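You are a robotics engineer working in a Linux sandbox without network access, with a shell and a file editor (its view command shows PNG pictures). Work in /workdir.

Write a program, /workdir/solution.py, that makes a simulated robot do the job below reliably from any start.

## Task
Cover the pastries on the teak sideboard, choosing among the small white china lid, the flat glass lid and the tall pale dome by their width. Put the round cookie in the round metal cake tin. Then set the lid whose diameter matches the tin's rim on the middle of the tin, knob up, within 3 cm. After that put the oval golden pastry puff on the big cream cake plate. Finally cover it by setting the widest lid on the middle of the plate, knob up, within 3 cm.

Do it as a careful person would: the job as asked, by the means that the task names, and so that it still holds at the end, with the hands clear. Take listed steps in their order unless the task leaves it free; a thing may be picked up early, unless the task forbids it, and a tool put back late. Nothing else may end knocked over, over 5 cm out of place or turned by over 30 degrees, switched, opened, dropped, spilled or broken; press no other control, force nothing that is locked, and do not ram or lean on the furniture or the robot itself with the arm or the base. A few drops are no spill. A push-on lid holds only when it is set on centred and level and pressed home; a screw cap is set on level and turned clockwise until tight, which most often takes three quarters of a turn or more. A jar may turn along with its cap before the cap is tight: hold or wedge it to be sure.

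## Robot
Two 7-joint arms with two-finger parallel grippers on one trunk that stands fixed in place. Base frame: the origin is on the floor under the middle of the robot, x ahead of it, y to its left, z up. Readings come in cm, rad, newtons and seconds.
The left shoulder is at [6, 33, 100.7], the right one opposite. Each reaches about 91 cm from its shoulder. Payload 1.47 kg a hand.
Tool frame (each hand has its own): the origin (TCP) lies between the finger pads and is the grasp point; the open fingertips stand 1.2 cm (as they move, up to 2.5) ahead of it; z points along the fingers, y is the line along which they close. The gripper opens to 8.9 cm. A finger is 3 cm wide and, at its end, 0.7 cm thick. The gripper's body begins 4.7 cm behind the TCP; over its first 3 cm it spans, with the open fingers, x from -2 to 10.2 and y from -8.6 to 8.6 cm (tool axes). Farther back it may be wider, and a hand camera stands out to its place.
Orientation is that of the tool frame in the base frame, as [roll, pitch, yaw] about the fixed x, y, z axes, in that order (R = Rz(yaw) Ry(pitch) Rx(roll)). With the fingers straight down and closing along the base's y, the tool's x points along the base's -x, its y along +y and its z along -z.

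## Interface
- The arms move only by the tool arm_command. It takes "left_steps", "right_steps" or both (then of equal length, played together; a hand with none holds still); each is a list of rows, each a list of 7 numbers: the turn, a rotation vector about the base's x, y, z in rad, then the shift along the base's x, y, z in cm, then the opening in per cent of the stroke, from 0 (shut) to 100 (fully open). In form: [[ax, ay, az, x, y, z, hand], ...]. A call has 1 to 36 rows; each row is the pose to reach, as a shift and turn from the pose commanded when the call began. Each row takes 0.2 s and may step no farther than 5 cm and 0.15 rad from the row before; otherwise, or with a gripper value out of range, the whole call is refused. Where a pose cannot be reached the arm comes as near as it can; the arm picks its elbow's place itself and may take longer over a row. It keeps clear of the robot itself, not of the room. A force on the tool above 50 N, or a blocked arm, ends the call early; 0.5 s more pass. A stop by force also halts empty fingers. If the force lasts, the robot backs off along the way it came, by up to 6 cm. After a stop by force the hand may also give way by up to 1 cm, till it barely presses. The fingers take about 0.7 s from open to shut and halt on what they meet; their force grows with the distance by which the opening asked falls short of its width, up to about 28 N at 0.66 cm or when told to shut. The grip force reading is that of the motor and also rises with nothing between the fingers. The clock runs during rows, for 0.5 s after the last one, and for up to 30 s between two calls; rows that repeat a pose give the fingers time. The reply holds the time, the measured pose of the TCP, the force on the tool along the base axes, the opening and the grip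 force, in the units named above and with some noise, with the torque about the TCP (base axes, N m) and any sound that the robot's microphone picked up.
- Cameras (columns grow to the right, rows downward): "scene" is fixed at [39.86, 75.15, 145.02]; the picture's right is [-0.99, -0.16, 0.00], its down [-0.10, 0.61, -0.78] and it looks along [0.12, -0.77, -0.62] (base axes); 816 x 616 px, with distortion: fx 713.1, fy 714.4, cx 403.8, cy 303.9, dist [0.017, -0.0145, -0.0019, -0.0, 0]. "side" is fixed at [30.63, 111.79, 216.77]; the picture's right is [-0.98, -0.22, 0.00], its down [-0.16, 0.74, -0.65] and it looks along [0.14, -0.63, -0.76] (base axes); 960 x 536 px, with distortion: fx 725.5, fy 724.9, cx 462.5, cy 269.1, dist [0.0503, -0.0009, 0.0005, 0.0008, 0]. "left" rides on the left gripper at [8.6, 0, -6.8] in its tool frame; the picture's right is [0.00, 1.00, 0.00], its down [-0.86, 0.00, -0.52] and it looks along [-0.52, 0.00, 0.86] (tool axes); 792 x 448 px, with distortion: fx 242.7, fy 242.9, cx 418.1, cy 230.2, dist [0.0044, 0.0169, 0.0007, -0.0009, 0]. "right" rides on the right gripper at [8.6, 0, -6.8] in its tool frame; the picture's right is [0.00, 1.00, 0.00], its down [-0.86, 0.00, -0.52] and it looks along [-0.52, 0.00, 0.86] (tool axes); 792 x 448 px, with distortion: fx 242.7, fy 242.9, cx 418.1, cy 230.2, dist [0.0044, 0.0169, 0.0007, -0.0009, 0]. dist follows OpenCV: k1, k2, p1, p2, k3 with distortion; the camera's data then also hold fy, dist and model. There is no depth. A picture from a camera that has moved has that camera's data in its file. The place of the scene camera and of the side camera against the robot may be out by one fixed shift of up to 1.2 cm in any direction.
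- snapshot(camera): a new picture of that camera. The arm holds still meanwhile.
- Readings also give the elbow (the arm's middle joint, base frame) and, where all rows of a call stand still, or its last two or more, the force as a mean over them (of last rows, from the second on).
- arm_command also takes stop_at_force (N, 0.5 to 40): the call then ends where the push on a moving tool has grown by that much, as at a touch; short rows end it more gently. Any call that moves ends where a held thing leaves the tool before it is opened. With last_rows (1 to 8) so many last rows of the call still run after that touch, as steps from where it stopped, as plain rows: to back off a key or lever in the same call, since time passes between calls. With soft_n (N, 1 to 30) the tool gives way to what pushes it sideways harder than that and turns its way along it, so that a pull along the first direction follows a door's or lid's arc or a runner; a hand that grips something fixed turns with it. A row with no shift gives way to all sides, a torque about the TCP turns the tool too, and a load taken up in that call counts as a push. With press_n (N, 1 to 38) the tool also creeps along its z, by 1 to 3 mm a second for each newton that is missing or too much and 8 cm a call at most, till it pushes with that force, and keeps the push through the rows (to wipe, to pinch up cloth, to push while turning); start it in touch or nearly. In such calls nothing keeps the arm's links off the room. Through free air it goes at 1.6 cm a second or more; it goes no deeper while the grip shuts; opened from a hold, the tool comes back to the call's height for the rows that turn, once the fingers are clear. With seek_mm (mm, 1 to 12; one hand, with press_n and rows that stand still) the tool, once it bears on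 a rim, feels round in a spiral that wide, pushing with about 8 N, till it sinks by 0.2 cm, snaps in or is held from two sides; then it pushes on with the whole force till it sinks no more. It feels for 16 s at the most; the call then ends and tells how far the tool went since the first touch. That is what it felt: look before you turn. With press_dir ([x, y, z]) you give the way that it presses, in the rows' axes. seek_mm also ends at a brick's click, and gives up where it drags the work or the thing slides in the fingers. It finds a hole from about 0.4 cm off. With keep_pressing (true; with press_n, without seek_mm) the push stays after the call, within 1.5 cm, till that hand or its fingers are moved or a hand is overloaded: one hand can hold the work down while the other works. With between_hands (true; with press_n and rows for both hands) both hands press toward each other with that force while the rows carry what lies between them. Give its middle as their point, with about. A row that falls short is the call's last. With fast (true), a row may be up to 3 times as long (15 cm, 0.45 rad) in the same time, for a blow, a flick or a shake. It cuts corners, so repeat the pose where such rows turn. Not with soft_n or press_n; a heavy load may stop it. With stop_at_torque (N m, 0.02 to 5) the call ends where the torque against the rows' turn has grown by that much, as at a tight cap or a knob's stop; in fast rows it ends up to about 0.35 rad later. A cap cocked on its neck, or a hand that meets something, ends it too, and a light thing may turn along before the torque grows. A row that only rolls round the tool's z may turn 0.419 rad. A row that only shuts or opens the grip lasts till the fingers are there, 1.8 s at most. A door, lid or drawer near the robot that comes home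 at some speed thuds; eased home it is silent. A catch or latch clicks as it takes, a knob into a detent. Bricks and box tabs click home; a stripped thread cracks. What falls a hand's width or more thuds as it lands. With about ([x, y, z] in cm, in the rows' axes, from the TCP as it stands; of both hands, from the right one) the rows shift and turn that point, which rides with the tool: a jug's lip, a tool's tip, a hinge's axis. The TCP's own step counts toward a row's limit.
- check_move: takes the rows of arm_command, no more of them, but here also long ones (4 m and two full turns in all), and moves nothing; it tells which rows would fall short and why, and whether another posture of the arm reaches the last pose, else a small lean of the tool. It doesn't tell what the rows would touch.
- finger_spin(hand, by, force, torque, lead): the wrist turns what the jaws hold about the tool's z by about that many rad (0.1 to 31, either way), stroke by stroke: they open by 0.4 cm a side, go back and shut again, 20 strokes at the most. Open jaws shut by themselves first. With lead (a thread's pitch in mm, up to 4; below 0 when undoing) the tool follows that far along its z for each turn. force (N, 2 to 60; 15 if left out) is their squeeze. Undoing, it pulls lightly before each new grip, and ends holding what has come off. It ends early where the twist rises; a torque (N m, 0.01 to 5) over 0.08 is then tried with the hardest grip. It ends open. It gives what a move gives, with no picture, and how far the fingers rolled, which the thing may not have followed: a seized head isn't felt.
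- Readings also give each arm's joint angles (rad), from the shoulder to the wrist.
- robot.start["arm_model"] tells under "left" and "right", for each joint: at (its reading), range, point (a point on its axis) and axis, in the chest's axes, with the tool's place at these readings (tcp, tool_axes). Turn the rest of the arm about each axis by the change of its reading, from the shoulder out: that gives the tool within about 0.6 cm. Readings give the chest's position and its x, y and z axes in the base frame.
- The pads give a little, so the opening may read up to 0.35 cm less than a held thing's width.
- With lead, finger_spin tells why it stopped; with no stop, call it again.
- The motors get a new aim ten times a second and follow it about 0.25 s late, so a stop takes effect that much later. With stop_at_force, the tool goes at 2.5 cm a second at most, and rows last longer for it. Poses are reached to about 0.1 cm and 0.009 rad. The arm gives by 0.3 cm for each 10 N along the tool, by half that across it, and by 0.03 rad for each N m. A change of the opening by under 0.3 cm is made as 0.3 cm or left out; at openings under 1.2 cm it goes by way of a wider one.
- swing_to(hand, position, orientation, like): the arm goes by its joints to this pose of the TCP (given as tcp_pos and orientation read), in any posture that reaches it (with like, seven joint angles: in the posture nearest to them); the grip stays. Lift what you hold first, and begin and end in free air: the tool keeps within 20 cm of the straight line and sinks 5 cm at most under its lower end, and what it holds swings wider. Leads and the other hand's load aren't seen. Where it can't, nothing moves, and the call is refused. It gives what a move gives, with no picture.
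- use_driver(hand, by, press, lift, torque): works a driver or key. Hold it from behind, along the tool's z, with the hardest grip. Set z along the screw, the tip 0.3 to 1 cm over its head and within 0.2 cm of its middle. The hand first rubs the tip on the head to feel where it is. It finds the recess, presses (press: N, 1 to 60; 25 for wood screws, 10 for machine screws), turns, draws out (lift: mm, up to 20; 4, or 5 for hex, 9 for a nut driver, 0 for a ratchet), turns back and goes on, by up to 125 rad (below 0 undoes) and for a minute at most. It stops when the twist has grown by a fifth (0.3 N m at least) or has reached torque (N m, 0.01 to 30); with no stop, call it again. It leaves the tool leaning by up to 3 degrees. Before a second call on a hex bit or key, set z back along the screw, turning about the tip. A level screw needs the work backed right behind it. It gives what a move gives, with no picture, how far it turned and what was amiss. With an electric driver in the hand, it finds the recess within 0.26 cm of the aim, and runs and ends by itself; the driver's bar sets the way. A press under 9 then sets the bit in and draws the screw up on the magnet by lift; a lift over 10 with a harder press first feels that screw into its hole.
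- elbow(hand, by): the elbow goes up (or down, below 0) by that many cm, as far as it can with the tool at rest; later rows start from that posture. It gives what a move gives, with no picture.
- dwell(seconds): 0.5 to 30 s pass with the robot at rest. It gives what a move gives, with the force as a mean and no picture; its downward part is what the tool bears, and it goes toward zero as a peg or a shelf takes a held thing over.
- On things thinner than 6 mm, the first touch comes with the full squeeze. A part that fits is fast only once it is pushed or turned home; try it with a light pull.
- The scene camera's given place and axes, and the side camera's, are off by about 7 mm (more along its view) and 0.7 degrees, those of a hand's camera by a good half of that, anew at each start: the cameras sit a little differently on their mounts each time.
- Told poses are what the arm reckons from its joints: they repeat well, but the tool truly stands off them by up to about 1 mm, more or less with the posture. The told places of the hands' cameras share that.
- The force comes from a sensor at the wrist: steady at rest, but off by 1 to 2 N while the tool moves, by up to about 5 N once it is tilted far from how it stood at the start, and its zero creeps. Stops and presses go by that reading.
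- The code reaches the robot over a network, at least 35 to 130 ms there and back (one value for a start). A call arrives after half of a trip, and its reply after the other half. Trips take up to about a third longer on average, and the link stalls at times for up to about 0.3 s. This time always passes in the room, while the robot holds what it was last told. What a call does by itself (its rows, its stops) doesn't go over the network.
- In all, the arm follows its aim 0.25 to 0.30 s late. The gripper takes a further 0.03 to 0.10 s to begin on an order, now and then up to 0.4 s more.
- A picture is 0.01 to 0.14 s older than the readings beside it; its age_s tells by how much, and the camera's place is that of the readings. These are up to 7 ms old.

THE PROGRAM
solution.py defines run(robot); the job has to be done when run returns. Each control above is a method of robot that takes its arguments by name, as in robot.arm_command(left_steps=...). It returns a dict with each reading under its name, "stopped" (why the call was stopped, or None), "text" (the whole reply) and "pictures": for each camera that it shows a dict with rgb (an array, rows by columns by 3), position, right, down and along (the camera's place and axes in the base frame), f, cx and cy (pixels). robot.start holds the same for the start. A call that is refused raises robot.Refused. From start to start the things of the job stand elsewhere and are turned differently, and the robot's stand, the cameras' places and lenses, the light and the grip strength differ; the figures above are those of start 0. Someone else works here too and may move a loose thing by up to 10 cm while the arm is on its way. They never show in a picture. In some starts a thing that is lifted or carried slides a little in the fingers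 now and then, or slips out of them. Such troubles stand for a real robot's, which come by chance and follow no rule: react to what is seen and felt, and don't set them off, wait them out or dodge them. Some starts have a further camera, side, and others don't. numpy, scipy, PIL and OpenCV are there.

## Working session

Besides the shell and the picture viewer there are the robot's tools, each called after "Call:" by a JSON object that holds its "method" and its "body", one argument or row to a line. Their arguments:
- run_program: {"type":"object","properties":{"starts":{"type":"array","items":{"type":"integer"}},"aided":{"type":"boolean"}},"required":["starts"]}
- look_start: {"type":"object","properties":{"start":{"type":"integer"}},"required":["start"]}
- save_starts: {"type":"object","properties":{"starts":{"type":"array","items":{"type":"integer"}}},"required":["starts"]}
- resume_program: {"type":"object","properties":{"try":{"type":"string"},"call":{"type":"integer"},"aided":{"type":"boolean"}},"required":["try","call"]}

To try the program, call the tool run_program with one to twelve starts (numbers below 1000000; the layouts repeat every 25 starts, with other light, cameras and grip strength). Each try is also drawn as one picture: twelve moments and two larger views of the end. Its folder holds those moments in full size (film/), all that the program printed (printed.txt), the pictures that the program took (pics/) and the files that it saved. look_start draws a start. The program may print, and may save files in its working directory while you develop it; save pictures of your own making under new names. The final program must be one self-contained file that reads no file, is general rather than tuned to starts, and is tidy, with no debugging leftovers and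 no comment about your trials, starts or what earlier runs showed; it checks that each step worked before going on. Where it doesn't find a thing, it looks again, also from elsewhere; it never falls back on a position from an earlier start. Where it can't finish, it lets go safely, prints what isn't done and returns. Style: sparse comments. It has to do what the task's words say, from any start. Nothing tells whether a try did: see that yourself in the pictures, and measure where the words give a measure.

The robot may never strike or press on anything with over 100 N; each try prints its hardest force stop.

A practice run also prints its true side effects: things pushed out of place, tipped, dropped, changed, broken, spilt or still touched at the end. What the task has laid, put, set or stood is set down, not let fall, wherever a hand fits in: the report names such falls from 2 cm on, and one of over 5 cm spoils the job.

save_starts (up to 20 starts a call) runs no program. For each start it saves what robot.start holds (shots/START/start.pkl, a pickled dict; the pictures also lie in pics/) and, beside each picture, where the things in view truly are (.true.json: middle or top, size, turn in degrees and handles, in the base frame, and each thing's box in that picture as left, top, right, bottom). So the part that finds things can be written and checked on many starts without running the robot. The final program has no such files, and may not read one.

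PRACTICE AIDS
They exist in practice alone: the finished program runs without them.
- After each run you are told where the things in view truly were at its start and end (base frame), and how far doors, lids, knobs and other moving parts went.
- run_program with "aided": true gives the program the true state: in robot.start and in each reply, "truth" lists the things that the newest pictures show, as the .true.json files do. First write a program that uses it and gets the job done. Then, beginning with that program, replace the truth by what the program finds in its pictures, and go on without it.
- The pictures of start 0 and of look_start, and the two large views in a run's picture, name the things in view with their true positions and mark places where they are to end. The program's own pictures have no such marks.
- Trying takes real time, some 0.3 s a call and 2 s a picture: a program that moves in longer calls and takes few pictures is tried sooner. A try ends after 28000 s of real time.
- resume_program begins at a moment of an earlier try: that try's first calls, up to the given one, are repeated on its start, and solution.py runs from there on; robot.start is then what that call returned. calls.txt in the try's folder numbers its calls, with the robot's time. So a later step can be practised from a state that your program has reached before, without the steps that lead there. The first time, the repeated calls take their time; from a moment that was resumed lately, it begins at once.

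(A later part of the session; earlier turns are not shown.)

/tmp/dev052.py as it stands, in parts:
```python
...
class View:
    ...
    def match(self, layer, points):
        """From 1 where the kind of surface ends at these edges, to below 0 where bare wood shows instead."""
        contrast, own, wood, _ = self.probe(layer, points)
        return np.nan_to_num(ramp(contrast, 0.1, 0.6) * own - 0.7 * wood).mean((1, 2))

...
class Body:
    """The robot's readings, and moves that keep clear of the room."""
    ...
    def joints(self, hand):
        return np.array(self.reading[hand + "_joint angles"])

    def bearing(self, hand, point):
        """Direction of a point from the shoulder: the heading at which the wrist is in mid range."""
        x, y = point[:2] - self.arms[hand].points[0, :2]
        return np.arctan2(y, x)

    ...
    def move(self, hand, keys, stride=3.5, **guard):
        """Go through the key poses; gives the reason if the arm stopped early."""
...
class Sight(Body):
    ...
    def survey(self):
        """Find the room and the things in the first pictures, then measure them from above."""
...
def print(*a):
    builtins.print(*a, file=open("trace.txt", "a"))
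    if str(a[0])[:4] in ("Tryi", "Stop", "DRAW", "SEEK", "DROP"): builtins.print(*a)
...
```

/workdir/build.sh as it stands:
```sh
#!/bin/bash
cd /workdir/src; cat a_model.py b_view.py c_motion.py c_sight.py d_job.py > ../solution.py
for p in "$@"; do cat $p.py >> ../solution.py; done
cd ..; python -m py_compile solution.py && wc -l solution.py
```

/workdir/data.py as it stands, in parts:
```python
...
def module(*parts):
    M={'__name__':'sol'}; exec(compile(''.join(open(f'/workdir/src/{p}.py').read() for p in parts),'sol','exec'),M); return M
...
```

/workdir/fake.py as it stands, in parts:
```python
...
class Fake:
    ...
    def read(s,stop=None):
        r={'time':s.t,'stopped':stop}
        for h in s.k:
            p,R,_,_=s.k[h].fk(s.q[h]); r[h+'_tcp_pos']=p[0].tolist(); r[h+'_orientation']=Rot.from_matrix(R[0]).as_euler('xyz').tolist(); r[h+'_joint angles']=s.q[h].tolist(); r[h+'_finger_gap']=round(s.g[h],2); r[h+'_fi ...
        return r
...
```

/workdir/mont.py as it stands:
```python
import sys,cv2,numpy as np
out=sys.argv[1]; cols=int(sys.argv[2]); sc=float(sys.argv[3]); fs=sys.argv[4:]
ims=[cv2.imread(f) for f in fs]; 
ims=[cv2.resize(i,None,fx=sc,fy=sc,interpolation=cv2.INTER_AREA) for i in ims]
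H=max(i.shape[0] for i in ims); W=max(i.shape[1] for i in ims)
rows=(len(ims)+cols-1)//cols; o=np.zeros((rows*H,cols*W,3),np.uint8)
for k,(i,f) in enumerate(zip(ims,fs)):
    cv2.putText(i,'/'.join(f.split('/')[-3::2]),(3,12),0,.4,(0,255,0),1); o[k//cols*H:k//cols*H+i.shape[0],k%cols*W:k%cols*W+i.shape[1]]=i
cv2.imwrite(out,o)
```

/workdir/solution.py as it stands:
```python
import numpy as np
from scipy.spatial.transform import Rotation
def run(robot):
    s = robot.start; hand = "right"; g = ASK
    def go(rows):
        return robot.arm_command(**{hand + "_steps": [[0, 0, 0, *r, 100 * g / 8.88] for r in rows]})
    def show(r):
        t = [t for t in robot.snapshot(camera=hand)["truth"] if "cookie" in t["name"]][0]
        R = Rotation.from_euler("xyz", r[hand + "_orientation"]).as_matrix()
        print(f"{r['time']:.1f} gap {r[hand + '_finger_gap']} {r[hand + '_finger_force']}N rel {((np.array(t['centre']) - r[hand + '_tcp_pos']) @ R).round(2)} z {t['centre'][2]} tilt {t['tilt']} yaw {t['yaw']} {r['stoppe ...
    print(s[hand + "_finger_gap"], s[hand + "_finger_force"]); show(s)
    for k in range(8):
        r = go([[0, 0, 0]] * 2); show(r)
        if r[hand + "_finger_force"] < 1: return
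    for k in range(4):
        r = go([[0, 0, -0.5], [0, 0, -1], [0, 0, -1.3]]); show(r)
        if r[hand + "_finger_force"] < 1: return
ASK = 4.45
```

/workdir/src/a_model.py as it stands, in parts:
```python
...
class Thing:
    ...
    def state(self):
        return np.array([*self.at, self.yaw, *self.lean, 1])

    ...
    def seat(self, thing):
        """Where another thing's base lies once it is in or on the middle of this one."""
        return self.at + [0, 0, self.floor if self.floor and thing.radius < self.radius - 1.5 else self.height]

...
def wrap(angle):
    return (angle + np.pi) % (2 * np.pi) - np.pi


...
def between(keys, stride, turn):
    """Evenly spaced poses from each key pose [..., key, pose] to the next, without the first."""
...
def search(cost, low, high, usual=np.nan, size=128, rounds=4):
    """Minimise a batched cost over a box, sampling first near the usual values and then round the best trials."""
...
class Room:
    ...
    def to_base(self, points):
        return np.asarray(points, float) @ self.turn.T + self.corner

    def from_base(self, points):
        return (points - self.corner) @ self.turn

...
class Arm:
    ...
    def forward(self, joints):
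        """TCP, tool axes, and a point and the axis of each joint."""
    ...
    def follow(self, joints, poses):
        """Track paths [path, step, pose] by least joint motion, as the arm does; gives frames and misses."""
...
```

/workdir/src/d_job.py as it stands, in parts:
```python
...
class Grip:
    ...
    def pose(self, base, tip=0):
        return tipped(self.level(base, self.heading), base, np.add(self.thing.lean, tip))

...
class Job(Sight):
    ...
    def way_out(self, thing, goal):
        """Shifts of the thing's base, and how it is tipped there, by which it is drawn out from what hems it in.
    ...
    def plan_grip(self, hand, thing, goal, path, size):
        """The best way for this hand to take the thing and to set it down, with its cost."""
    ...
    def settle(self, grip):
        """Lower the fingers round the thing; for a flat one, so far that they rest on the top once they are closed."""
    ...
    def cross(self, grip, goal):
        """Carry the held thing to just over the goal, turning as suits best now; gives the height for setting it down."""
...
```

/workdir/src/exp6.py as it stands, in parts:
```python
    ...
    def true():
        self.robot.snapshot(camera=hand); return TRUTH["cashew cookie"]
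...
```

```bash
cd /workdir && ./build.sh && cat fq.sh; cat fake.py; nproc
```

```text
1215 solution.py
#!/bin/bash
export OMP_NUM_THREADS=1 OPENBLAS_NUM_THREADS=1
cd /workdir; python fake.py -q "$@" $(seq 0 12) > /tmp/f1.txt 2>&1 & python fake.py -q "$@" $(seq 13 24) > /tmp/f2.txt 2>&1; wait; cat /tmp/f1.txt /tmp/f2.txt | paste - - | sed 's/  */ /g; s/\t//; s/glass lid/gl/g; s/cookie/ck/g; s/[(),'"'"']/ /g; s/  */ /g'
"""Kinematic stand-in for the simulator: fake.py [-m SEED] [-q] starts..."""
import sys,time,copy,os,io,contextlib,re,numpy as np
from lib_dev import load
from data import module,true_room,TRUE,base
from scipy.spatial.transform import Rotation as Rot
K={}; exec(open('/workdir/parts/kin0.py').read(),K)
class Fake:
    class Refused(Exception): pass
    def __init__(s,n,M):
        s.M=M; st,th=load(n); s.start=dict(st); s.room=M['Room'](*true_room(th)); s.true={}
        S=dict(zip(TRUE,[None,None,(59,0),(63,25),(79,1),(72.7,-19),(52,42)]))
        for t in M['known_things']():
            if S[t.name]: t.at=s.room.to_base([S[t.name][0]-45.5,S[t.name][1]+30.7,83])
            else: t.at=np.r_[th[TRUE[t.name]]['centre'][:2],83]; t.yaw=np.radians(th[TRUE[t.name]]['yaw'])
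            s.true[t.name]=t
        s.k={h:K['Kin'](st,h) for h in('left','right')}; s.q={h:np.array(st[h+'_joint angles']) for h in s.k}; s.g={h:8.88 for h in s.k}; s.held={h:None for h in s.k}; s.t=0
        s.arms={h:M['Arm'](st,h) for h in s.k}; s.worst={}; s.job=None
    def low(s,k,v,*tag):
        if v<s.worst.get(k,(99,))[0]: s.worst[k]=(round(float(v),1),*tag)
    def read(s,stop=None):
        r={'time':s.t,'stopped':stop}
        for h in s.k:
            p,R,_,_=s.k[h].fk(s.q[h]); r[h+'_tcp_pos']=p[0].tolist(); r[h+'_orientation']=Rot.from_matrix(R[0]).as_euler('xyz').tolist(); r[h+'_joint angles']=s.q[h].tolist(); r[h+'_finger_gap']=round(s.g[h],2); r[h+'_finger_force']=8*bool(s.held[h])
        return r
    def arm_command(s,left_steps=None,right_steps=None,stop_at_force=None,press_n=None,press_dir=None):
        h='left' if left_steps else 'right'; rows=np.array(left_steps or right_steps); k=s.k[h]; p0,R0=[a[0] for a in k.fk(s.q[h])[:2]]; M=s.M; stop=None
        assert len(rows)<=36; prev=np.zeros(7); j=s.job
        for row in rows:
            assert np.linalg.norm(row[3:6]-prev[3:6])<=5 and (Rot.from_rotvec(row[:3])*Rot.from_rotvec(prev[:3]).inv()).magnitude()<=.15,(row,prev)
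            if press_n: s.drag.at=s.drag.at+(row-prev)[3:6]*[1,1,0]
            s.t+=max(.2,np.linalg.norm(row[3:6]-prev[3:6])/2.5 if stop_at_force else 0); prev=row
            s.q[h]=k.ik(p0+row[3:6],Rot.from_rotvec(row[:3]).as_matrix()@R0,s.q[h],6)[0][0]; p,R=[a[0] for a in k.fk(s.q[h])[:2]]
            g=row[6]/100*8.88; tip=p+R[:,2]*M['fingertip'](s.g[h]); hd=np.arctan2(R[1,0],R[0,0])
            if s.held[h] and g>s.g[h]+.01: s.held[h]=None
            if not s.held[h]:
                if g<s.g[h]-.2:
                    for t in s.true.values():
                        if t.pinch and np.linalg.norm(t.at+[0,0,t.pinch[2]]-p)<3 and g<t.span(hd): s.held[h]=(t,R.T@(t.at+[0,0,t.pinch[2]]-p),t.yaw-hd); g=t.span(hd); s.R0=R; s.at0=t.at
                s.g[h]=g
            else:
                t,o,y=s.held[h]; t.at=p+R@o-[0,0,t.pinch[2]]; t.yaw=hd+y; s.low('brink',s.room.from_base(t.at)[0],t.name)
                if t.knob and not stop_at_force:
                    a=np.arange(48)*np.pi/24; turn=R@s.R0.T; rim=p+R@o+(np.c_[t.radius*np.cos(a),t.radius*np.sin(a),0*a]-[0,0,t.pinch[2]])@turn.T
                    for u in s.true.values():
                        for x,y,z,_,_,hh,rr,_ in (u.solids() if u is not t else []):
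                            d=np.hypot(rim[:,0]-x,rim[:,1]-y)-rr
                            if np.linalg.norm(t.at-s.at0)>2.5:
                                s.low('over',np.where(d<0,rim[:,2]-z-hh,9).min(),t.name,u.name); s.low('side',np.where(rim[:,2]<z+hh,d,9).min(),t.name,u.name)
                    if t.height<3:
                        pts=np.r_[rim+turn@[0,0,.6],p+R@o+(np.c_[5.3*np.cos(a),5.3*np.sin(a),0*a+1.2]-[0,0,t.pinch[2]])@turn.T]; s.low('roof',np.where(s.room.from_base(pts)[:,0]>37.0,87.5-pts[:,2],9).min())
                if stop_at_force and t.at[2]<{'cookie':83.3,'glass lid':89}.get(t.name,84.1): stop='touch'
            if stop_at_force and tip[2]-1.5*abs(R[2,0])<83: stop='touch'
            if stop_at_force and s.g[h]<.1:
                for t in s.true.values():
                    if np.linalg.norm((t.at-tip)[:2])<t.radius+1 and tip[2]-1.5*abs(R[2,0])<t.at[2]+t.height: stop='touch'; s.drag=t
            mid,rad=s.arms[h].spheres(s.arms[h].forward(s.q[h][None]),s.g[h]); cl=[(M['outside'](*gp)-rad).min() for gp in s.room.gaps(mid,s.room.furniture)]
            s.low('furn',min(cl),int(np.argmin(cl)),'b%d'%np.argmin((M['outside'](*list(s.room.gaps(mid,s.room.furniture))[int(np.argmin(cl))])-rad)),getattr(s,'target','-'),'t%.0f'%s.t,'held'*bool(s.held[h]))
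            for t in s.true.values():
                if t is not s.true.get(getattr(s,'target',None)): s.low('thing',min((M['outside'](*gp)-rad).min() for gp in s.room.gaps(mid,np.array(t.solids()))),t.name)
            o=M['other'](h); m2,r2=s.arms[o].spheres(s.arms[o].forward(s.q[o][None]),s.g[o]); D=np.linalg.norm(mid[0][:,None]-m2[0],axis=2)-rad[:,None]-r2; s.low('arm',D.min(),h,'b%d/%d'%np.unravel_index(D.argmin(),D.shape),'t%.0f'%s.t,getattr(s,'target','-'))
            if stop: break
        s.t+=.6; return s.read(stop)
    def shove(s,name,rng):
        t=s.true[name]
        for _ in range(200):
            a=rng.uniform(0,7); d=rng.uniform(5,10)*np.array([np.cos(a),np.sin(a),0]); ok=True
            for f in np.linspace(.2,1,5):
                q=t.at+f*d; u,v,_=s.room.from_base(q)
                ok&=1.5+t.radius*.7<u<(46 if t.height<3 else 38.5)-t.radius and v>t.radius and all(np.linalg.norm((q-o.at)[:2])>t.radius+o.radius+.3 for o in s.true.values() if o is not t)
            if ok: t.at=t.at+d; t.yaw+=rng.uniform(-.3,.3); return f"shove {name} to {s.room.from_base(t.at)[:2].round(1)}"
if __name__=='__main__':
    A=sys.argv[1:]; seed=int(A.pop(A.index('-m')+1)) if '-m' in A else None
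    for n in [int(a) for a in A if a[0]!='-']:
        M=module('a_model','b_view','c_motion','c_sight','d_job'); M['time']=time; exec(open('/workdir/src/aided_tail.py').read(),M); r=Fake(n,M); J=M['Job']; rng=np.random.default_rng([n,seed or 0]); shoved=set()
        J.view=lambda *a:None; J.fit=lambda self,t,*a:(r.true[t.name].state(),1,1 if t.at is not None and np.linalg.norm(t.at-r.true[t.name].at)<.5 else 0)
        J.find_room=lambda self,v:setattr(self,'room',r.room); J.align_with_things=lambda *a:None
        ap=J.approach
        def approach(self,g):
            if seed is not None and g.thing.name not in shoved: shoved.add(g.thing.name); print('PLAN',r.shove(g.thing.name,rng))
            return ap(self,g)
        J.approach=approach; br=J.try_once
        def once(self,t,*a): r.target=t.name; return br(self,t,*a)
        J.try_once=once; do=J.draw_out
        def draw(self,t,g): print('PLAN DRAW'); return do(self,t,g)
        cl=J.clearing
        def clearing(self,t): g=cl(self,t); print(f'PLAN CLEAR {t.name} {np.linalg.norm(g-t.at):.0f}'); return g
        J.clearing=clearing
        J.draw_out=draw
        j=J(r); r.job=j; t0=time.process_time(); o=io.StringIO()
        try:
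            with contextlib.redirect_stdout(o): j.do()
        except M["Stuck"] as e: o.write(f'STUCK {e}\n')
        L=[re.sub(r' cpu .*|aside \[.*?\] |PLAN ','',l) for l in o.getvalue().splitlines()]
        print(f'== {n} t={r.t:.0f} cpu={time.process_time()-t0:.0f}',*(f"{k}{v}" for k,v in r.worst.items()))
        if '-q' in A:
            print('     ',*(l.replace('CHOSE ','')+' |' for l in L if l[:4] in('CHOS','DRAW','STUC','Tryi','CLEA')))
        else: print('\n'.join(L))
2
```

```bash
cd /workdir && cat > up10.py <<'EOF'
import sys,time,numpy as np
from fake import *
M=module('a_model','b_view','c_motion','c_sight','d_job'); n=int(sys.argv[1]); r=Fake(n,M); J=M['Job']
J.view=lambda *a:None; J.fit=lambda self,t,*a:(r.true[t.name].state(),1,1); J.find_room=lambda self,v:setattr(self,'room',r.room); J.align_with_things=lambda *a:None
j=J(r); r.job=j; j.survey(); ck,puff,tin=j.things[:3]; print(j.hand, r.room.from_base(ck.at), [ (t.name,r.room.from_base(t.at)[:2].round(1)) for t in j.things])
for u in (6,9,12,15,18,21):
    out=[]
    for v in (9,12,15,18,21):
        ck.at=r.room.to_base([u,v,83])
        if min(np.linalg.norm((ck.at-t.at)[:2])-t.radius-2.5 for t in j.things[1:])<0.3: out.append('      -       '); continue
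        g,c=j.plan_grip('right',ck,tin.seat(ck),j.way_out(ck,tin.seat(ck)),200)
        out.append(f"{c:4.0f}/t{np.degrees(g.tilt):3.0f}/h{np.degrees(g.heading):4.0f}")
    print(u,*out)
EOF
OMP_NUM_THREADS=1 python up10.py 10
```

```text
right [ 5.55 15.04 83.  ] [('cookie', array([ 5.5, 15. ])), ('puff', array([5.9, 5.9])), ('tin', array([13.5, 30.7])), ('plate', array([17.5, 55.7])), ('china lid', array([ 6.5, 72.7])), ('glass lid', array([33.5, 31.7])), ('dome', array([27.2, 11.7]))]
6       -              -          81/t 26/h-177   66/t 22/h-183   59/t 18/h-181
9       -         102/t 24/h-170   76/t 21/h-178   62/t 17/h-172       -       
12  551/t 21/h-191  394/t 18/h-186  196/t 13/h-189   80/t 21/h-133       -       
15       -              -              -         256/t-29/h  71       -       
18       -              -              -              -              -       
21       -              -              -              -              -       
```

```bash
cd /workdir && for s in 1 2; do ./fq.sh -m $s > /tmp/m$s.txt; grep -E "STUCK|Tryi" /tmp/m$s.txt | sed 's/furn.*dome tin//' | cut -c1-260; done
```

```text
== 12 t=81 cpu=70 furn 0.7 2 b26 ck t38 thing 0.0 tin arm 6.6 left b27/15 t38 ck brink 8.5 ck ck l63 | CLEAR ck 6 | ck l33 | ck l106 | CLEAR ck 12 | ck l97 | ck l13 | gl l14 | gl l196! | CLEAR gl 7 | gl l225! | Trying again: the gl is out of reach | gl l189! |
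== 18 t=53 cpu=42 furn 3.4 0 b20 gl t42 thing 0.5 tin arm 15.4 right b15/5 t0 - brink 12.8 ck ck l11 | ck l28 | gl l14 | gl l181! | CLEAR gl 6 | gl l201! | Trying again: the gl is out of reach | gl l209! | CLEAR gl 6 | gl l201! | Trying again: the gl is out of
== 19 t=76 cpu=71 furn 3.1 2 b25 ck t33 thing 0.1 dome arm 10.9 left b27/15 t33 ck brink 6.0 ck ck l66 | CLEAR ck 5 | ck l34 | ck l205 | CLEAR ck 10 | ck l86 | ck l32 | gl l40 | gl l322! | CLEAR gl 5 | gl l324! | Trying again: the gl is out of reach | gl l316!
== 23 t=56 cpu=64 furn -0.6 2 b9 - t0 thing 1.2 tin arm 16.4 right b15/5 t1 - brink 9.7 ck ck l10 | ck l15 | gl l14 | gl l149! | CLEAR gl 6 | gl l173! | Trying again: the gl is out of reach | gl l153! | CLEAR gl 6 | gl l176! | Trying again: the gl is out of re
== 1 t=104 cpu=67 furn 0.8 2 b5 - t0 thing 1.0 dome arm 7.2 left b27/15 t62 ck brink 6.2 ck ck l25 | ck l79 | CLEAR ck 5 | ck l40 | ck l42 | CLEAR ck 9 | ck l20 | ck l10 | gl l14 | gl l158! | CLEAR gl 5 | gl l174! | Trying again: the gl is out of reach | gl r1
== 8 t=171 cpu=26  ck l11 | ck l55 | CLEAR ck 9 | ck l38 | ck l10 | gl l13 | gl l116! | CLEAR gl 6 | gl l144! | Trying again: the place for the gl is out of reach | gl l129! | CLEAR gl 7 | gl l140! | Trying again: the place for the gl is out of reach | gl l133
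== 10 t=120 cpu=102 furn -2.6 4 b36 gl t69 thing 0.2 tin arm 24.1 left b5/15 t0 - brink 6.0 ck roof -0.4 over 2.6 gl tin side 1.3 gl tin ck r83 | CLEAR ck 1 | ck r56 | CLEAR ck 3 | ck r34 | ck r64 | CLEAR ck 0 | gl r35! | CLEAR gl 4 | gl r32 | gl r194! | CLEAR
== 13 t=55 cpu=58 furn 3.3 3 b5 - t1 thing 1.2 tin arm 12.3 left b27/15 t13 ck brink 4.4 ck ck l17 | ck l11 | gl l14 | gl l248! | CLEAR gl 6 | gl l282 | Trying again: the gl is out of reach | gl l251! | CLEAR gl 6 | gl r284! | Trying again: the gl is out of re
== 14 t=135 cpu=18  ck l11 | ck l25 | gl l14 | gl l4 | puff l16 | puff l284! | CLEAR puff 12 | puff l286! | DRAW | Trying again: the puff is out of reach | puff l267! | CLEAR puff 12 | puff l269! | DRAW | puff l14 | dome l1 | dome l0 |
== 16 t=198 cpu=32  ck l25 | ck l123 | CLEAR ck 10 | ck l105 | ck l10 | gl l15 | gl l134! | CLEAR gl 5 | gl l148! | Trying again: the place for the gl is out of reach | gl l128! | CLEAR gl 5 | gl l143! | Trying again: the place for the gl is out of reach | gl 
== 18 t=143 cpu=21  ck l11 | ck l10 | gl l13 | gl l5 | puff l26! | CLEAR puff 7 | puff l32! | puff l425! | CLEAR puff 13 | puff l437! | DRAW | Trying again: no clear way for the right hand | puff l406! | CLEAR puff 13 | puff l406! | DRAW | puff l38! | CLEAR pu
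== 24 t=51 cpu=61 furn 3.3 0 b20 gl t41 thing 1.2 tin arm 13.1 left b27/15 t14 ck brink 3.3 ck ck l21 | ck l10 | gl l13 | gl l293! | CLEAR gl 7 | gl l285! | Trying again: the gl is out of reach | gl l295! | CLEAR gl 7 | gl l283! | Trying again: the gl is out o
```

```bash
cd /workdir && cat moved.py; python moved.py 2>&1 | tail -50 | cut -c1-200; cat /tmp/m1.txt /tmp/m2.txt | grep -c STUCK;  cat /tmp/m1.txt /tmp/m2.txt | grep -o "STUCK.*" | sort | uniq -c
```

```text
import sys; from fake import *
os.chdir('/tmp'); which=int(sys.argv[1]); N=int(sys.argv[2]); rng=np.random.default_rng(which); res=[]
for trial in range(N):
    n=int(rng.integers(25)); M={'__name__':'__main__','FAKE':1}; exec(compile(build('a_model','c_motion','aided','d_job'),'sol','exec'),M); M['print']=lambda *a:None
    r=Fake(n,M); j=M['Job'](r); r.job=j; j.held=None; j.mishaps=[]; j.survey(); ck,pf,tin,pl,_,gl,dm=j.things
    steps=[(ck,tin),(gl,tin),(pf,pl),(dm,pl)]
    for t,v in steps[:which]: t.at=j.seat(t,v)
    t,v=steps[which]; at=t.at
    for _ in range(999):
        a=rng.uniform(0,6.28); p=at+rng.uniform(3,10)*np.array([np.cos(a),np.sin(a),0]); u=j.room.from_base(p)
        if u[0]>t.radius*.8+.5 and u[1]>t.radius+.5 and u[0]<(41 if which==1 else 37-t.radius) and all(np.linalg.norm((p-o.at)[:2])>o.radius+t.radius+.3 for o in j.things if o is not t and o.at is not None): break
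    else: continue
    t.at=p; t.yaw+=rng.uniform(-.4,.4); goal=j.seat(t,v); M['HOPELESS']=1e9; vals=[]; pg=j.plan_grip
    def plan(*a): g,val=pg(*a); vals.append((val,g)); return g,val
    j.plan_grip=plan; j.choose_grip(t,goal,j.way_out(t,goal)); val,g=min(vals,key=lambda x:x[0]); res.append((round(val),n,(u[:2]+[45.5,-30.7]).round().astype(int).tolist(),round(np.degrees(g.tilt))))
res.sort(); print(which,len(res),'median',res[len(res)//2][0],[x for x in res if x[0]>70])
Traceback (most recent call last):
  File "/workdir/moved.py", line 2, in <module>
    os.chdir('/tmp'); which=int(sys.argv[1]); N=int(sys.argv[2]); rng=np.random.default_rng(which); res=[]
                                ~~~~~~~~^^^
IndexError: list index out of range
8
      7 STUCK the gl could not be brought to the tin |
      1 STUCK the puff could not be brought to the plate |
```

```bash
cd /workdir && cat > realmoves.py <<'EOF'
import glob,re,numpy as np
n=0
for f in sorted(glob.glob('runs/*/trace.txt')):
    txt=open(f).read(); m=re.search(r'^ROOM \[\s*(\S+)\s+(\S+).*?\] (\S+)',txt,re.M)
    if not m: continue
    n+=1; c=np.array([float(m[1]),float(m[2])]); h=np.radians(float(m[3])); R=np.array([[np.cos(h),np.sin(h)],[-np.sin(h),np.cos(h)]])
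    last={}; held=set(); out=[]; cur=None
    for l in txt[m.start():].split('\n'):
        if l.startswith('CHOSE') or l.startswith('PLAN ') and 'binds' not in l: cur=l.split()[1]
        k=re.search(r'gap ([\d.]+) ([\d.]+)N',l)
        if k and float(k[2])>3: last.pop(cur,None)
        k=re.match(r'\s+FIT (\w+)(?: lid)? v\d #\d+ ([\d.]+) \(was ([\d.]+)\) \[\s*(\S+)\s+(\S+)\s+(\S+)\s*\].*?(?:err ([\d.]+))? (?:tilt|cpu)',l)
        if k and float(k[2])>.5 and (k[7] is None or float(k[7])<1.2):
            p=R@(np.array([float(k[4]),float(k[5])])-c)
            if k[1] in last and 2.5<np.linalg.norm(p-last[k[1]])<11.5: out.append(f"{k[1]} {last[k[1]].round()}->{p.round()} ({np.linalg.norm(p-last[k[1]]):.0f})")
            last[k[1]]=p
    if out: print(f[5:-10],*out,sep=' | ')
print(n)
EOF
python realmoves.py | cut -c1-200; grep -l "Stopped" runs/0[3-7]*/printed.txt | while read f; do echo $f $(grep Stopped $f | cut -c1-80); done
```

```text
014_start48 | cookie [ 4. 15.]->[ 9. 17.] (6) | cookie [ 9. 17.]->[12. 19.] (4)
018_start13 | puff [16. 46.]->[14. 57.] (10)
024_start13 | cookie [10. 15.]->[ 4. 17.] (6)
026_start318 | puff [11.  7.]->[14. 15.] (9)
028_start109 | cookie [ 4. 13.]->[5. 7.] (6)
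028_start219 | puff [9. 5.]->[14. 11.] (7)
028_start402 | cookie [ 9. 17.]->[16. 19.] (7)
052_start3023 | puff [13.  7.]->[ 7. 15.] (10)
072_start4009 | cookie [ 3. 13.]->[10.  7.] (10)
077_start5035 | puff [6. 6.]->[14.  5.] (9)
69
runs/036_start2010/printed.txt Stopped: no clear way for the right hand. Not done: cookie into the tin; matchin
runs/049_start3035/printed.txt Stopped: the puff could not be brought to the plate. Not done: puff onto the pla
runs/072_start2021/printed.txt Stopped: the cookie is nowhere to be seen. Not done: cookie into the tin; matchi
runs/077_start5035/printed.txt Stopped: the puff could not be brought to the plate. Not done: puff onto the pla
```

```bash
cd /workdir && cat > sw10.py <<'EOF'
import sys,time,numpy as np
from fake import *
np.set_printoptions(precision=2,suppress=True,linewidth=200)
M=module('a_model','b_view','c_motion','c_sight','d_job'); n=int(sys.argv[1]); r=Fake(n,M); J=M['Job']
J.view=lambda *a:None; J.fit=lambda self,t,*a:(r.true[t.name].state(),1,1); J.find_room=lambda self,v:setattr(self,'room',r.room); J.align_with_things=lambda *a:None
j=J(r); r.job=j; j.survey(); ck,puff,tin,plate,_,gl,dome=j.things; hand=j.hand; arm=j.arms[hand]; q0=j.joints(hand); p0=j.pose(hand)
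def swivel(q,way,N=40):
    out=[]; last=None
    for k in range(N):
        tcp,_,pts,ax=(a[0] for a in arm.forward(q[None])); Jm=np.c_[np.cross(ax,tcp-pts),25*ax]; null=np.linalg.svd(Jm.T)[2][-1]
        null*=way*np.sign(null[2]) if last is None else np.sign(null@last); last=null
        q=q+0.1*null
        for _ in range(2):
            tcp,R,pts,ax=(a[0] for a in arm.forward(q[None])); Jm=np.c_[np.cross(ax,tcp-pts),25*ax]; tw=M['tool_axes'](p0)@R.T
            q=q+np.linalg.pinv(Jm.T)@np.r_[p0[:3]-tcp,12.5*(tw-tw.T)[[2,0,1],[1,2,0]]]
        if (q<arm.limits[:,0]).any() or (q>arm.limits[:,1]).any(): break
        out.append(q)
    return out
def plan(t,v):
    g,c=j.plan_grip(hand,t,v.seat(t),j.way_out(t,v.seat(t)),200); return f"{c:4.0f}/t{np.degrees(g.tilt):3.0f}/h{np.degrees(g.heading):4.0f}/s{g.span:.1f}"
home=puff.at.copy(); ck0=ck.at.copy(); gl0=gl.at.copy()
for q in [q0]+swivel(q0,1)[4::5]+swivel(q0,-1)[4::5]:
    r.q[hand]=q; j.reading=r.read(); j.pose=lambda h:p0 if h==hand else J.pose(j,h)
    puff.at=home; ck.at=ck0; gl.at=gl0; out=[plan(ck,tin)]; ck.at=r.room.to_base([8,18,83]); out.append(plan(ck,tin)); ck.at=tin.seat(ck); gl.at=tin.seat(gl); out.append(plan(puff,plate)); puff.at=r.room.to_base([14.5,4.8,83]); out.append(plan(puff,plate))
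    print(q,arm.forward(q[None])[2][0,3].round(),*out)
EOF
OMP_NUM_THREADS=1 python sw10.py 10
```

```text
[-0.43 -0.44  0.47  2.09 -0.08  1.23  0.91] [ -1. -27. 129.]   83/t 26/h-179/s4.9   60/t 19/h-174/s4.9  148/t-37/h  -9/s6.5  508/t 20/h-194/s6.2
[-0.77 -0.56  0.71  2.09  0.11  1.23  0.75] [ -0. -22. 128.]   75/t 23/h-192/s4.9   56/t 16/h-187/s4.9   76/t 36/h-186/s6.5  358/t 17/h-201/s6.0
[-1.07 -0.73  0.86  2.08  0.35  1.29  0.54] [  1. -16. 125.]   67/t 19/h-197/s4.9   50/t 12/h-187/s4.9   77/t 33/h-190/s6.5  289/t 15/h-199/s6.0
[-1.33 -0.96  0.92  2.05  0.61  1.42  0.33] [  5. -10. 120.]   64/t 17/h-197/s4.9   40/t 10/h-193/s4.9   70/t 28/h-181/s6.5  246/t 14/h-192/s6.3
[-1.56 -1.21  0.88  2.02  0.84  1.62  0.15] [ 10.  -7. 114.]   60/t 15/h-197/s4.9   28/t  8/h-193/s4.9   66/t 29/h-181/s6.6  202/t 13/h-194/s6.2
[-1.8  -1.45  0.77  1.99  1.05  1.86 -0.  ] [ 16.  -6. 108.]   95/t-26/h -19/s4.9   51/t-12/h  -3/s4.9  218/t-34/h   3/s6.6  292/t 14/h-186/s6.5
[-2.05 -1.65  0.6   1.96  1.23  2.13 -0.11] [ 22.  -8. 103.]   70/t-15/h -21/s4.9   29/t -8/h -11/s4.9  101/t-25/h   4/s6.6  443/t  3/h -70/s3.8
[-2.32 -1.79  0.38  1.94  1.4   2.4  -0.19] [ 28. -13.  99.]  152/t-29/h -88/s4.9  339/t-28/h   9/s4.9   71/t-18/h   5/s6.7  562/t -5/h  31/s6.7
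[-2.6  -1.86  0.13  1.93  1.58  2.66 -0.21] [ 32. -18.  97.] 1713/t-29/h -25/s4.9  895/t 22/h  67/s4.9  392/t -0/h  55/s5.9  976/t -4/h  30/s6.7
[-0.07 -0.39  0.19  2.08 -0.23  1.25  1.03] [ -0. -32. 130.]   83/t 27/h-174/s4.9   61/t 19/h-171/s4.9  139/t 38/h-182/s6.6  554/t 25/h-184/s6.6
[ 0.3  -0.38 -0.1   2.08 -0.36  1.29  1.14] [  0. -35. 130.]   85/t 28/h-169/s4.9   64/t 20/h-164/s4.9  147/t 40/h-180/s6.7  613/t 24/h-180/s6.7
[ 0.66 -0.42 -0.38  2.06 -0.49  1.35  1.25] [  1. -39. 129.]   87/t 29/h-164/s4.9   67/t 22/h-154/s4.9  145/t 40/h-183/s6.6  669/t 28/h-172/s6.8
[ 1.03 -0.51 -0.64  2.05 -0.64  1.44  1.37] [  3. -44. 128.]   92/t 29/h-162/s4.9   71/t 23/h-157/s4.9  191/t 42/h-183/s6.6  732/t 34/h-165/s6.8
[ 1.37 -0.67 -0.81  2.02 -0.82  1.59  1.51] [  7. -49. 126.]  342/t 29/h-157/s4.9   86/t 28/h-159/s4.9  241/t 52/h-163/s6.8  863/t 34/h-159/s6.8
[ 1.66 -0.89 -0.87  1.99 -1.01  1.82  1.66] [ 12. -53. 122.] 1233/t 29/h-154/s4.9  821/t 29/h-159/s4.9  468/t 55/h-174/s6.8 1165/t 57/h-142/s6.1
[ 1.92 -1.13 -0.83  1.96 -1.2   2.09  1.77] [ 18. -55. 116.] 3503/t-29/h  11/s4.9 3727/t 27/h-128/s4.9 2510/t 57/h-173/s6.8 3754/t 29/h-130/s6.2
[ 2.17 -1.36 -0.72  1.94 -1.38  2.38  1.86] [ 24. -54. 111.] 5080/t 28/h-124/s4.9 4095/t 25/h-114/s4.9 3962/t 22/h-119/s5.8 3619/t 29/h-109/s5.3
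```

```bash
cd /workdir && python - <<'EOF'
s=open('sw10.py').read()
s=s.replace("for q in [q0]+swivel(q0,1)[4::5]+swivel(q0,-1)[4::5]:","""def settle(q):
    for _ in range(60):
        tcp,R,pts,ax=(a[0] for a in arm.forward(q[None])); Jm=np.c_[np.cross(ax,tcp-pts),25*ax]; tw=M['tool_axes'](p0)@R.T
        d=np.linalg.pinv(Jm.T)@np.r_[p0[:3]-tcp,12.5*(tw-tw.T)[[2,0,1],[1,2,0]]]; q=q+d/max(1,np.abs(d).max()/.15)
    return q
arm.limits[4]=arm.limits[6]=-9,9
f=q0.copy(); f[4]+=np.pi; f[5]*=-1; f[6]-=np.pi; f=settle(f); print(arm.forward(f[None])[0],p0)
for q in [f]+swivel(f,1)[4:30:5]+swivel(f,-1)[4:30:5]:""")
open('sw11.py','w').write(s)
EOF
OMP_NUM_THREADS=1 python sw11.py 10
```

```text
[[ 47.26 -32.72 111.3 ]] [ 47.26 -32.72 111.3   -0.     0.36  -0.87]
[-0.43  0.18  0.76  1.47  2.68 -1.41 -1.91] [ 16. -33. 129.]   18/t  6/h  25/s4.9   20/t  6/h  19/s4.9   38/t 16/h -75/s3.8   64/t 22/h -64/s3.8
[-0.7   0.26  1.14  1.49  2.56 -1.45 -1.81] [ 16. -36. 128.]   28/t  6/h  76/s4.9   30/t  6/h  33/s4.9  107/t-27/h  76/s5.0  141/t 25/h -66/s3.8
[-0.85  0.43  1.48  1.52  2.36 -1.55 -1.65] [ 18. -39. 127.]   33/t -6/h-197/s4.9   33/t -6/h-187/s4.9   84/t 42/h-125/s5.7  409/t 41/h -81/s4.2
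[-0.13  0.15  0.38  1.47  2.76 -1.39 -1.98] [ 15. -32. 129.]   13/t  3/h  20/s4.9   14/t  3/h   5/s4.9   35/t 16/h -73/s3.8   78/t-26/h 113/s3.8
[ 0.19  0.14  0.01  1.46  2.82 -1.37 -2.03] [ 15. -31. 129.]   11/t  1/h-129/s4.9   11/t  2/h   4/s4.9   37/t 14/h -70/s3.8   74/t-23/h 116/s3.8
[ 0.51  0.15 -0.37  1.46  2.89 -1.36 -2.09] [ 15. -30. 129.]   11/t  1/h-131/s4.9   11/t  2/h   3/s4.9   67/t 39/h-113/s5.4   80/t-22/h 117/s3.8
[ 0.82  0.18 -0.75  1.45  2.97 -1.35 -2.16] [ 15. -29. 129.]   11/t  2/h-123/s4.9   13/t -5/h   0/s4.9   39/t 13/h -71/s3.8   80/t 22/h -65/s3.8
[ 1.07  0.26 -1.12  1.45  3.11 -1.34 -2.28] [ 15. -27. 128.]   24/t  2/h-192/s4.9   16/t  5/h-189/s4.9   88/t 36/h-112/s5.3  103/t-22/h 116/s3.8
[ 1.21  0.42 -1.46  1.45  3.34 -1.35 -2.47] [ 15. -23. 127.]   13/t  2/h-162/s4.9   13/t -1/h-175/s4.9   61/t 27/h -86/s4.2   59/t 32/h -68/s3.8
```

```bash
cd /workdir && cat > src/exp8.py <<'EOF'

def do(self):
    self.survey(); hand = self.hand; arm = self.arms[hand]; ck = self.things[0]; R = self.robot.robot
    start = self.joints(hand); goal = np.array([-0.9, 0.35, 1.0, 1.47, 2.6, -1.25, 0.0])
    for s in np.linspace(0, 1, 5)[1:]:
        q = start + s * (goal - start); tcp, axes, _, _ = arm.forward(q[None])
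        self.reading = R.swing_to(hand=hand, position=tcp[0].tolist(), orientation=Rotation.from_matrix(axes[0]).as_euler("xyz").tolist(), like=q.tolist())
        builtins.print(self.reading["time"], tcp[0], q, self.joints(hand) - q, self.reading["stopped"])
    old = Body.pose
    def pose(self, h):
        p = old(self, h); w = self.bearing(h, p) + arm.side * self.joints(h)[6] + np.pi; p[5] = w + wrap(p[5] - w); return p
    Body.pose = pose
    builtins.print(self.pose(hand))
    for p in ([30, -42, 97, 0, 0, 2.5], [29, -43, 88, 0, 0, 2.5], [29, -43, 94, 0, 0, 2.5], [45, -38, 94, 0, 0, 2.8], [45, -38, 100, 0, 0, 4.5], [64, -24, 98, 0, 0.2, 4.5], [64, -24, 90, 0, 0.2, 4.5], [45, -38, 100, 0, 0, 4.5], [30, -44, 100, 0, 0, 4.5]):
        p = np.array(p, float); q0 = self.joints(hand); P = between(np.array([[self.pose(hand), p]]), 3.5, 0.13)
        fr, miss = arm.follow(q0, P); st = self.move(hand, [p]); f2 = arm.forward(self.joints(hand)[None])
        builtins.print(self.reading["time"], p, self.joints(hand), "elbow", f2[2][0, 3], "model", fr[2][0, -1, 3], miss.max().round(2), st)
Job.do = do
EOF
./build.sh dev exp8
```

```text
1298 solution.py
```

Call:
{"method": "run_program", "body": {
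  "starts": [5035],
  "aided": true
}}

```text
start 5035: the program ran to its end; ended at 35 s after 16 calls; force stops 0; side effects: back blind slat37 was changed; big oven door is still touched; pink towel is still touched; picture: runs/082_start5035/film.png
truly, at the start (base frame, cm): cashew cookie middle [28.6, -43.6, 83.4], turned 121.0 degrees; round cake tin middle [45.3, -38.2, 86.0], turned -135.0 degrees; glass pot lid middle [60.1, -51.6, 85.2], turned -135.0 degrees; curry puff middle [22.4, -50.3, 84.3], turned 108.0 degrees; cake plate middle [65.8, -23.3, 83.9], turned -135.0 degrees; cake dome middle [41.6, -61.3, 89.5], turned -135.0 degrees; back blind slat middle [55.8, -67.2, 145.5], turned to 0.0 degrees (shut -2.0, open 70.0); back blind slat middle [50.4, -72.6, 145.5], turned to 0.0 degrees (shut -2.0, open 70.0); back blind slat middle [61.2, -61.8, 145.5], turned to 0.0 degrees (shut -2.0, open 70.0); back blind slat middle [45.0, -78.0, 145.5], turned to 0.0 degrees (shut -2.0, open 70.0); china mug lid middle [70.0, -3.5, 84.5], turned -135.0 degrees
truly, at the end (base frame, cm): cashew cookie middle [28.6, -43.6, 83.4], turned 121.0 degrees; round cake tin middle [45.3, -38.2, 86.0], turned -135.0 degrees; glass pot lid middle [60.1, -51.6, 85.2], turned -135.0 degrees; curry puff middle [22.4, -50.3, 84.3], turned 108.0 degrees; cake plate middle [65.8, -23.3, 83.9], turned -135.0 degrees; cake dome middle [41.6, -61.3, 89.5], turned -135.0 degrees; big black oven door middle [-3.5, -70.5, 103.1], turned to 1.9 degrees (shut 0.0, open 88.0)
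truly, parts that move: back blind slat turns from -2 (shut) to 70 (open) degrees: 0 at the start, 0 to 65.6 on the way, 65.6 at the end; back blind slat turns from -2 (shut) to 70 (open) degrees: 0 at the start, 0 to 65.6 on the way, 65.6 at the end; back blind slat turns from -2 (shut) to 70 (open) degrees: 0 at the start, 0 to 65.6 on the way, 65.6 at the end; back blind slat turns from -2 (shut) to 70 (open) degrees: 0 at the start, 0 to 65.6 on the way, 65.6 at the end; back blind slat turns from -2 (shut) to 70 (open) degrees: 0 at the start, 0 to 65.6 on the way, 65.6 at the end; back blind slat turns from -2 (shut) to 70 (open) degrees: 0 at the start, 0 to 65.6 on the way, 65.6 at the end; back blind slat turns from -2 (shut) to 70 (open) degrees: 0 at the start, 0 to 65.6 on the way, 65.6 at the end; back blind slat turns from -2 (shut) to 70 (open) degrees: 0 at the start, 0 to 65.6 on the way, 65.6 at the end
 -23.61 121.79] [-0.6  -0.26  0.64  1.94  0.62  0.61  0.66] [ 0.03  0.01 -0.03 -0.01 -0.03  0.    0.02] None
16.6 [ 70.01 -35.49 130.49] [-0.7  -0.06  0.76  1.78  1.28 -0.01  0.44] [ 0.08  0.   -0.07 -0.   -0.    0.    0.  ] None
18.3 [ 64.66 -50.22 120.02] [-0.8   0.15  0.88  1.63  1.94 -0.63  0.22] [ 0.06 -0.01 -0.07 -0.    0.02  0.01 -0.01] None
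19.9 [ 51.18 -45.47 106.58] [-0.9   0.35  1.    1.47  2.6  -1.25  0.  ] [ 0.01 -0.01 -0.01  0.01  0.01  0.01 -0.01] None
[ 51.22 -45.52 106.53   0.26  -0.23   3.32]
22.2 [ 30.  -42.   97.    0.    0.    2.5] [ 0.07 -0.22 -0.36  2.25  3.06 -1.1   0.4 ] elbow [  4.56 -34.94 130.37] model [  7.8  -29.36 130.19] 10.79 None
23.4 [ 29.  -43.   88.    0.    0.    2.5] [ 0.18 -0.11 -0.56  2.42  3.06 -0.83  0.33] elbow [  7.67 -35.51 130.32] model [  7.53 -35.32 130.34] 3.06 None
24.4 [ 29.  -43.   94.    0.    0.    2.5] [ 0.18 -0.23 -0.5   2.33  3.01 -1.01  0.4 ] elbow [  4.2  -35.89 130.27] model [  4.38 -36.14 130.26] 1.85 None
26.8 [ 45.  -38.   94.    0.    0.    2.8] [ 2.03 -0.41 -1.92  1.89  2.69 -1.15  0.68] elbow [ 16.46 -42.82 126.79] model [ 18.95 -32.57 127.52] 9.35 stopped in row 5 (right hand): the arm was blocked; the commanded pose is now the measured one
27.7 [ 45.  -38.  100.    0.    0.    4.5] [ 2.02 -0.41 -1.9   1.89  2.68 -1.16  0.64] elbow [ 16.35 -42.83 126.83] model [ 19.88 -49.14 121.53] 0.0 stopped in row 2 (right hand): the arm was blocked (forearm on something outside); the commanded pose is now the measured one
28.6 [ 64.  -24.   98.    0.    0.2   4.5] [ 2.02 -0.41 -1.9   1.89  2.67 -1.16  0.64] elbow [ 16.34 -42.8  126.85] model [ 33.74 -33.12 111.59] 13.29 stopped in row 2 (right hand): the arm was blocked (forearm on something outside); the commanded pose is now the measured one
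30.3 [ 64.  -24.   90.    0.    0.2   4.5] [ 2.09 -0.36 -2.    1.87  2.73 -1.14  0.57] elbow [ 16.37 -41.51 127.29] model [ 34.87 -33.15 108.09] 11.74 stopped in row 2 (right hand): the arm was blocked (forearm on something outside); the commanded pose is now the measured one
32.7 [ 45.  -38.  100.    0.    0.    4.5] [ 2.08 -0.36 -1.97  1.83  2.73 -1.18  0.1 ] elbow [ 16.25 -41.48 127.34] model [ 19.21 -47.73 122.95] 0.0 stopped in row 6 (right hand): the arm was blocked (forearm on something outside); the commanded pose is now the measured one
35.3 [ 30.  -44.  100.    0.    0.    4.5] [ 1.16 -0.61 -0.99  2.22  2.53 -1.39 -0.96] elbow [  4.2  -48.08 126.29] model [  2.74 -47.84 126.29] 0.04 the arm fell short
```

```bash
cd /workdir && ./build.sh && cmp solution.py bak/solution_074.py && echo SAME && wc -l solution.py && ls runs | tail -30 && cat puffm.sh
```

```text
1215 solution.py
SAME
1215 solution.py
074_start5006
074_start5007
074_start5008
074_start5009
074_start5010
074_start5011
075_start5012
075_start5013
075_start5014
075_start5015
075_start5016
075_start5017
075_start5018
075_start5019
075_start5020
075_start5021
075_start5022
075_start5023
076_start5024
076_start5027
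076_start5034
076_start5035
076_start5044
076_start5046
077_start5035
078_start5035
079_start5035
080_start5035
081_start5035
082_start5035
#!/bin/bash
# the scene picture taken while the dome hovers... and the one before the dome is lifted
cd /workdir; fs=""
for r in "$@"; do fs="$fs $(ls runs/$r/pics/*_scene.png | tail -4 | head -1)"; done
python mont.py m.png 4 0.5 $fs
```

```bash
cd /workdir && ./puffm.sh $(cd runs; ls -d 076_*) && ls -d runs/076_* && for r in runs/076_*; do echo == $r; tail -8 $r/printed.txt; done
```

```text
runs/076_start5024
runs/076_start5027
runs/076_start5034
runs/076_start5035
runs/076_start5044
runs/076_start5046
== runs/076_start5024
== runs/076_start5027
== runs/076_start5034
== runs/076_start5035
== runs/076_start5044
== runs/076_start5046
```

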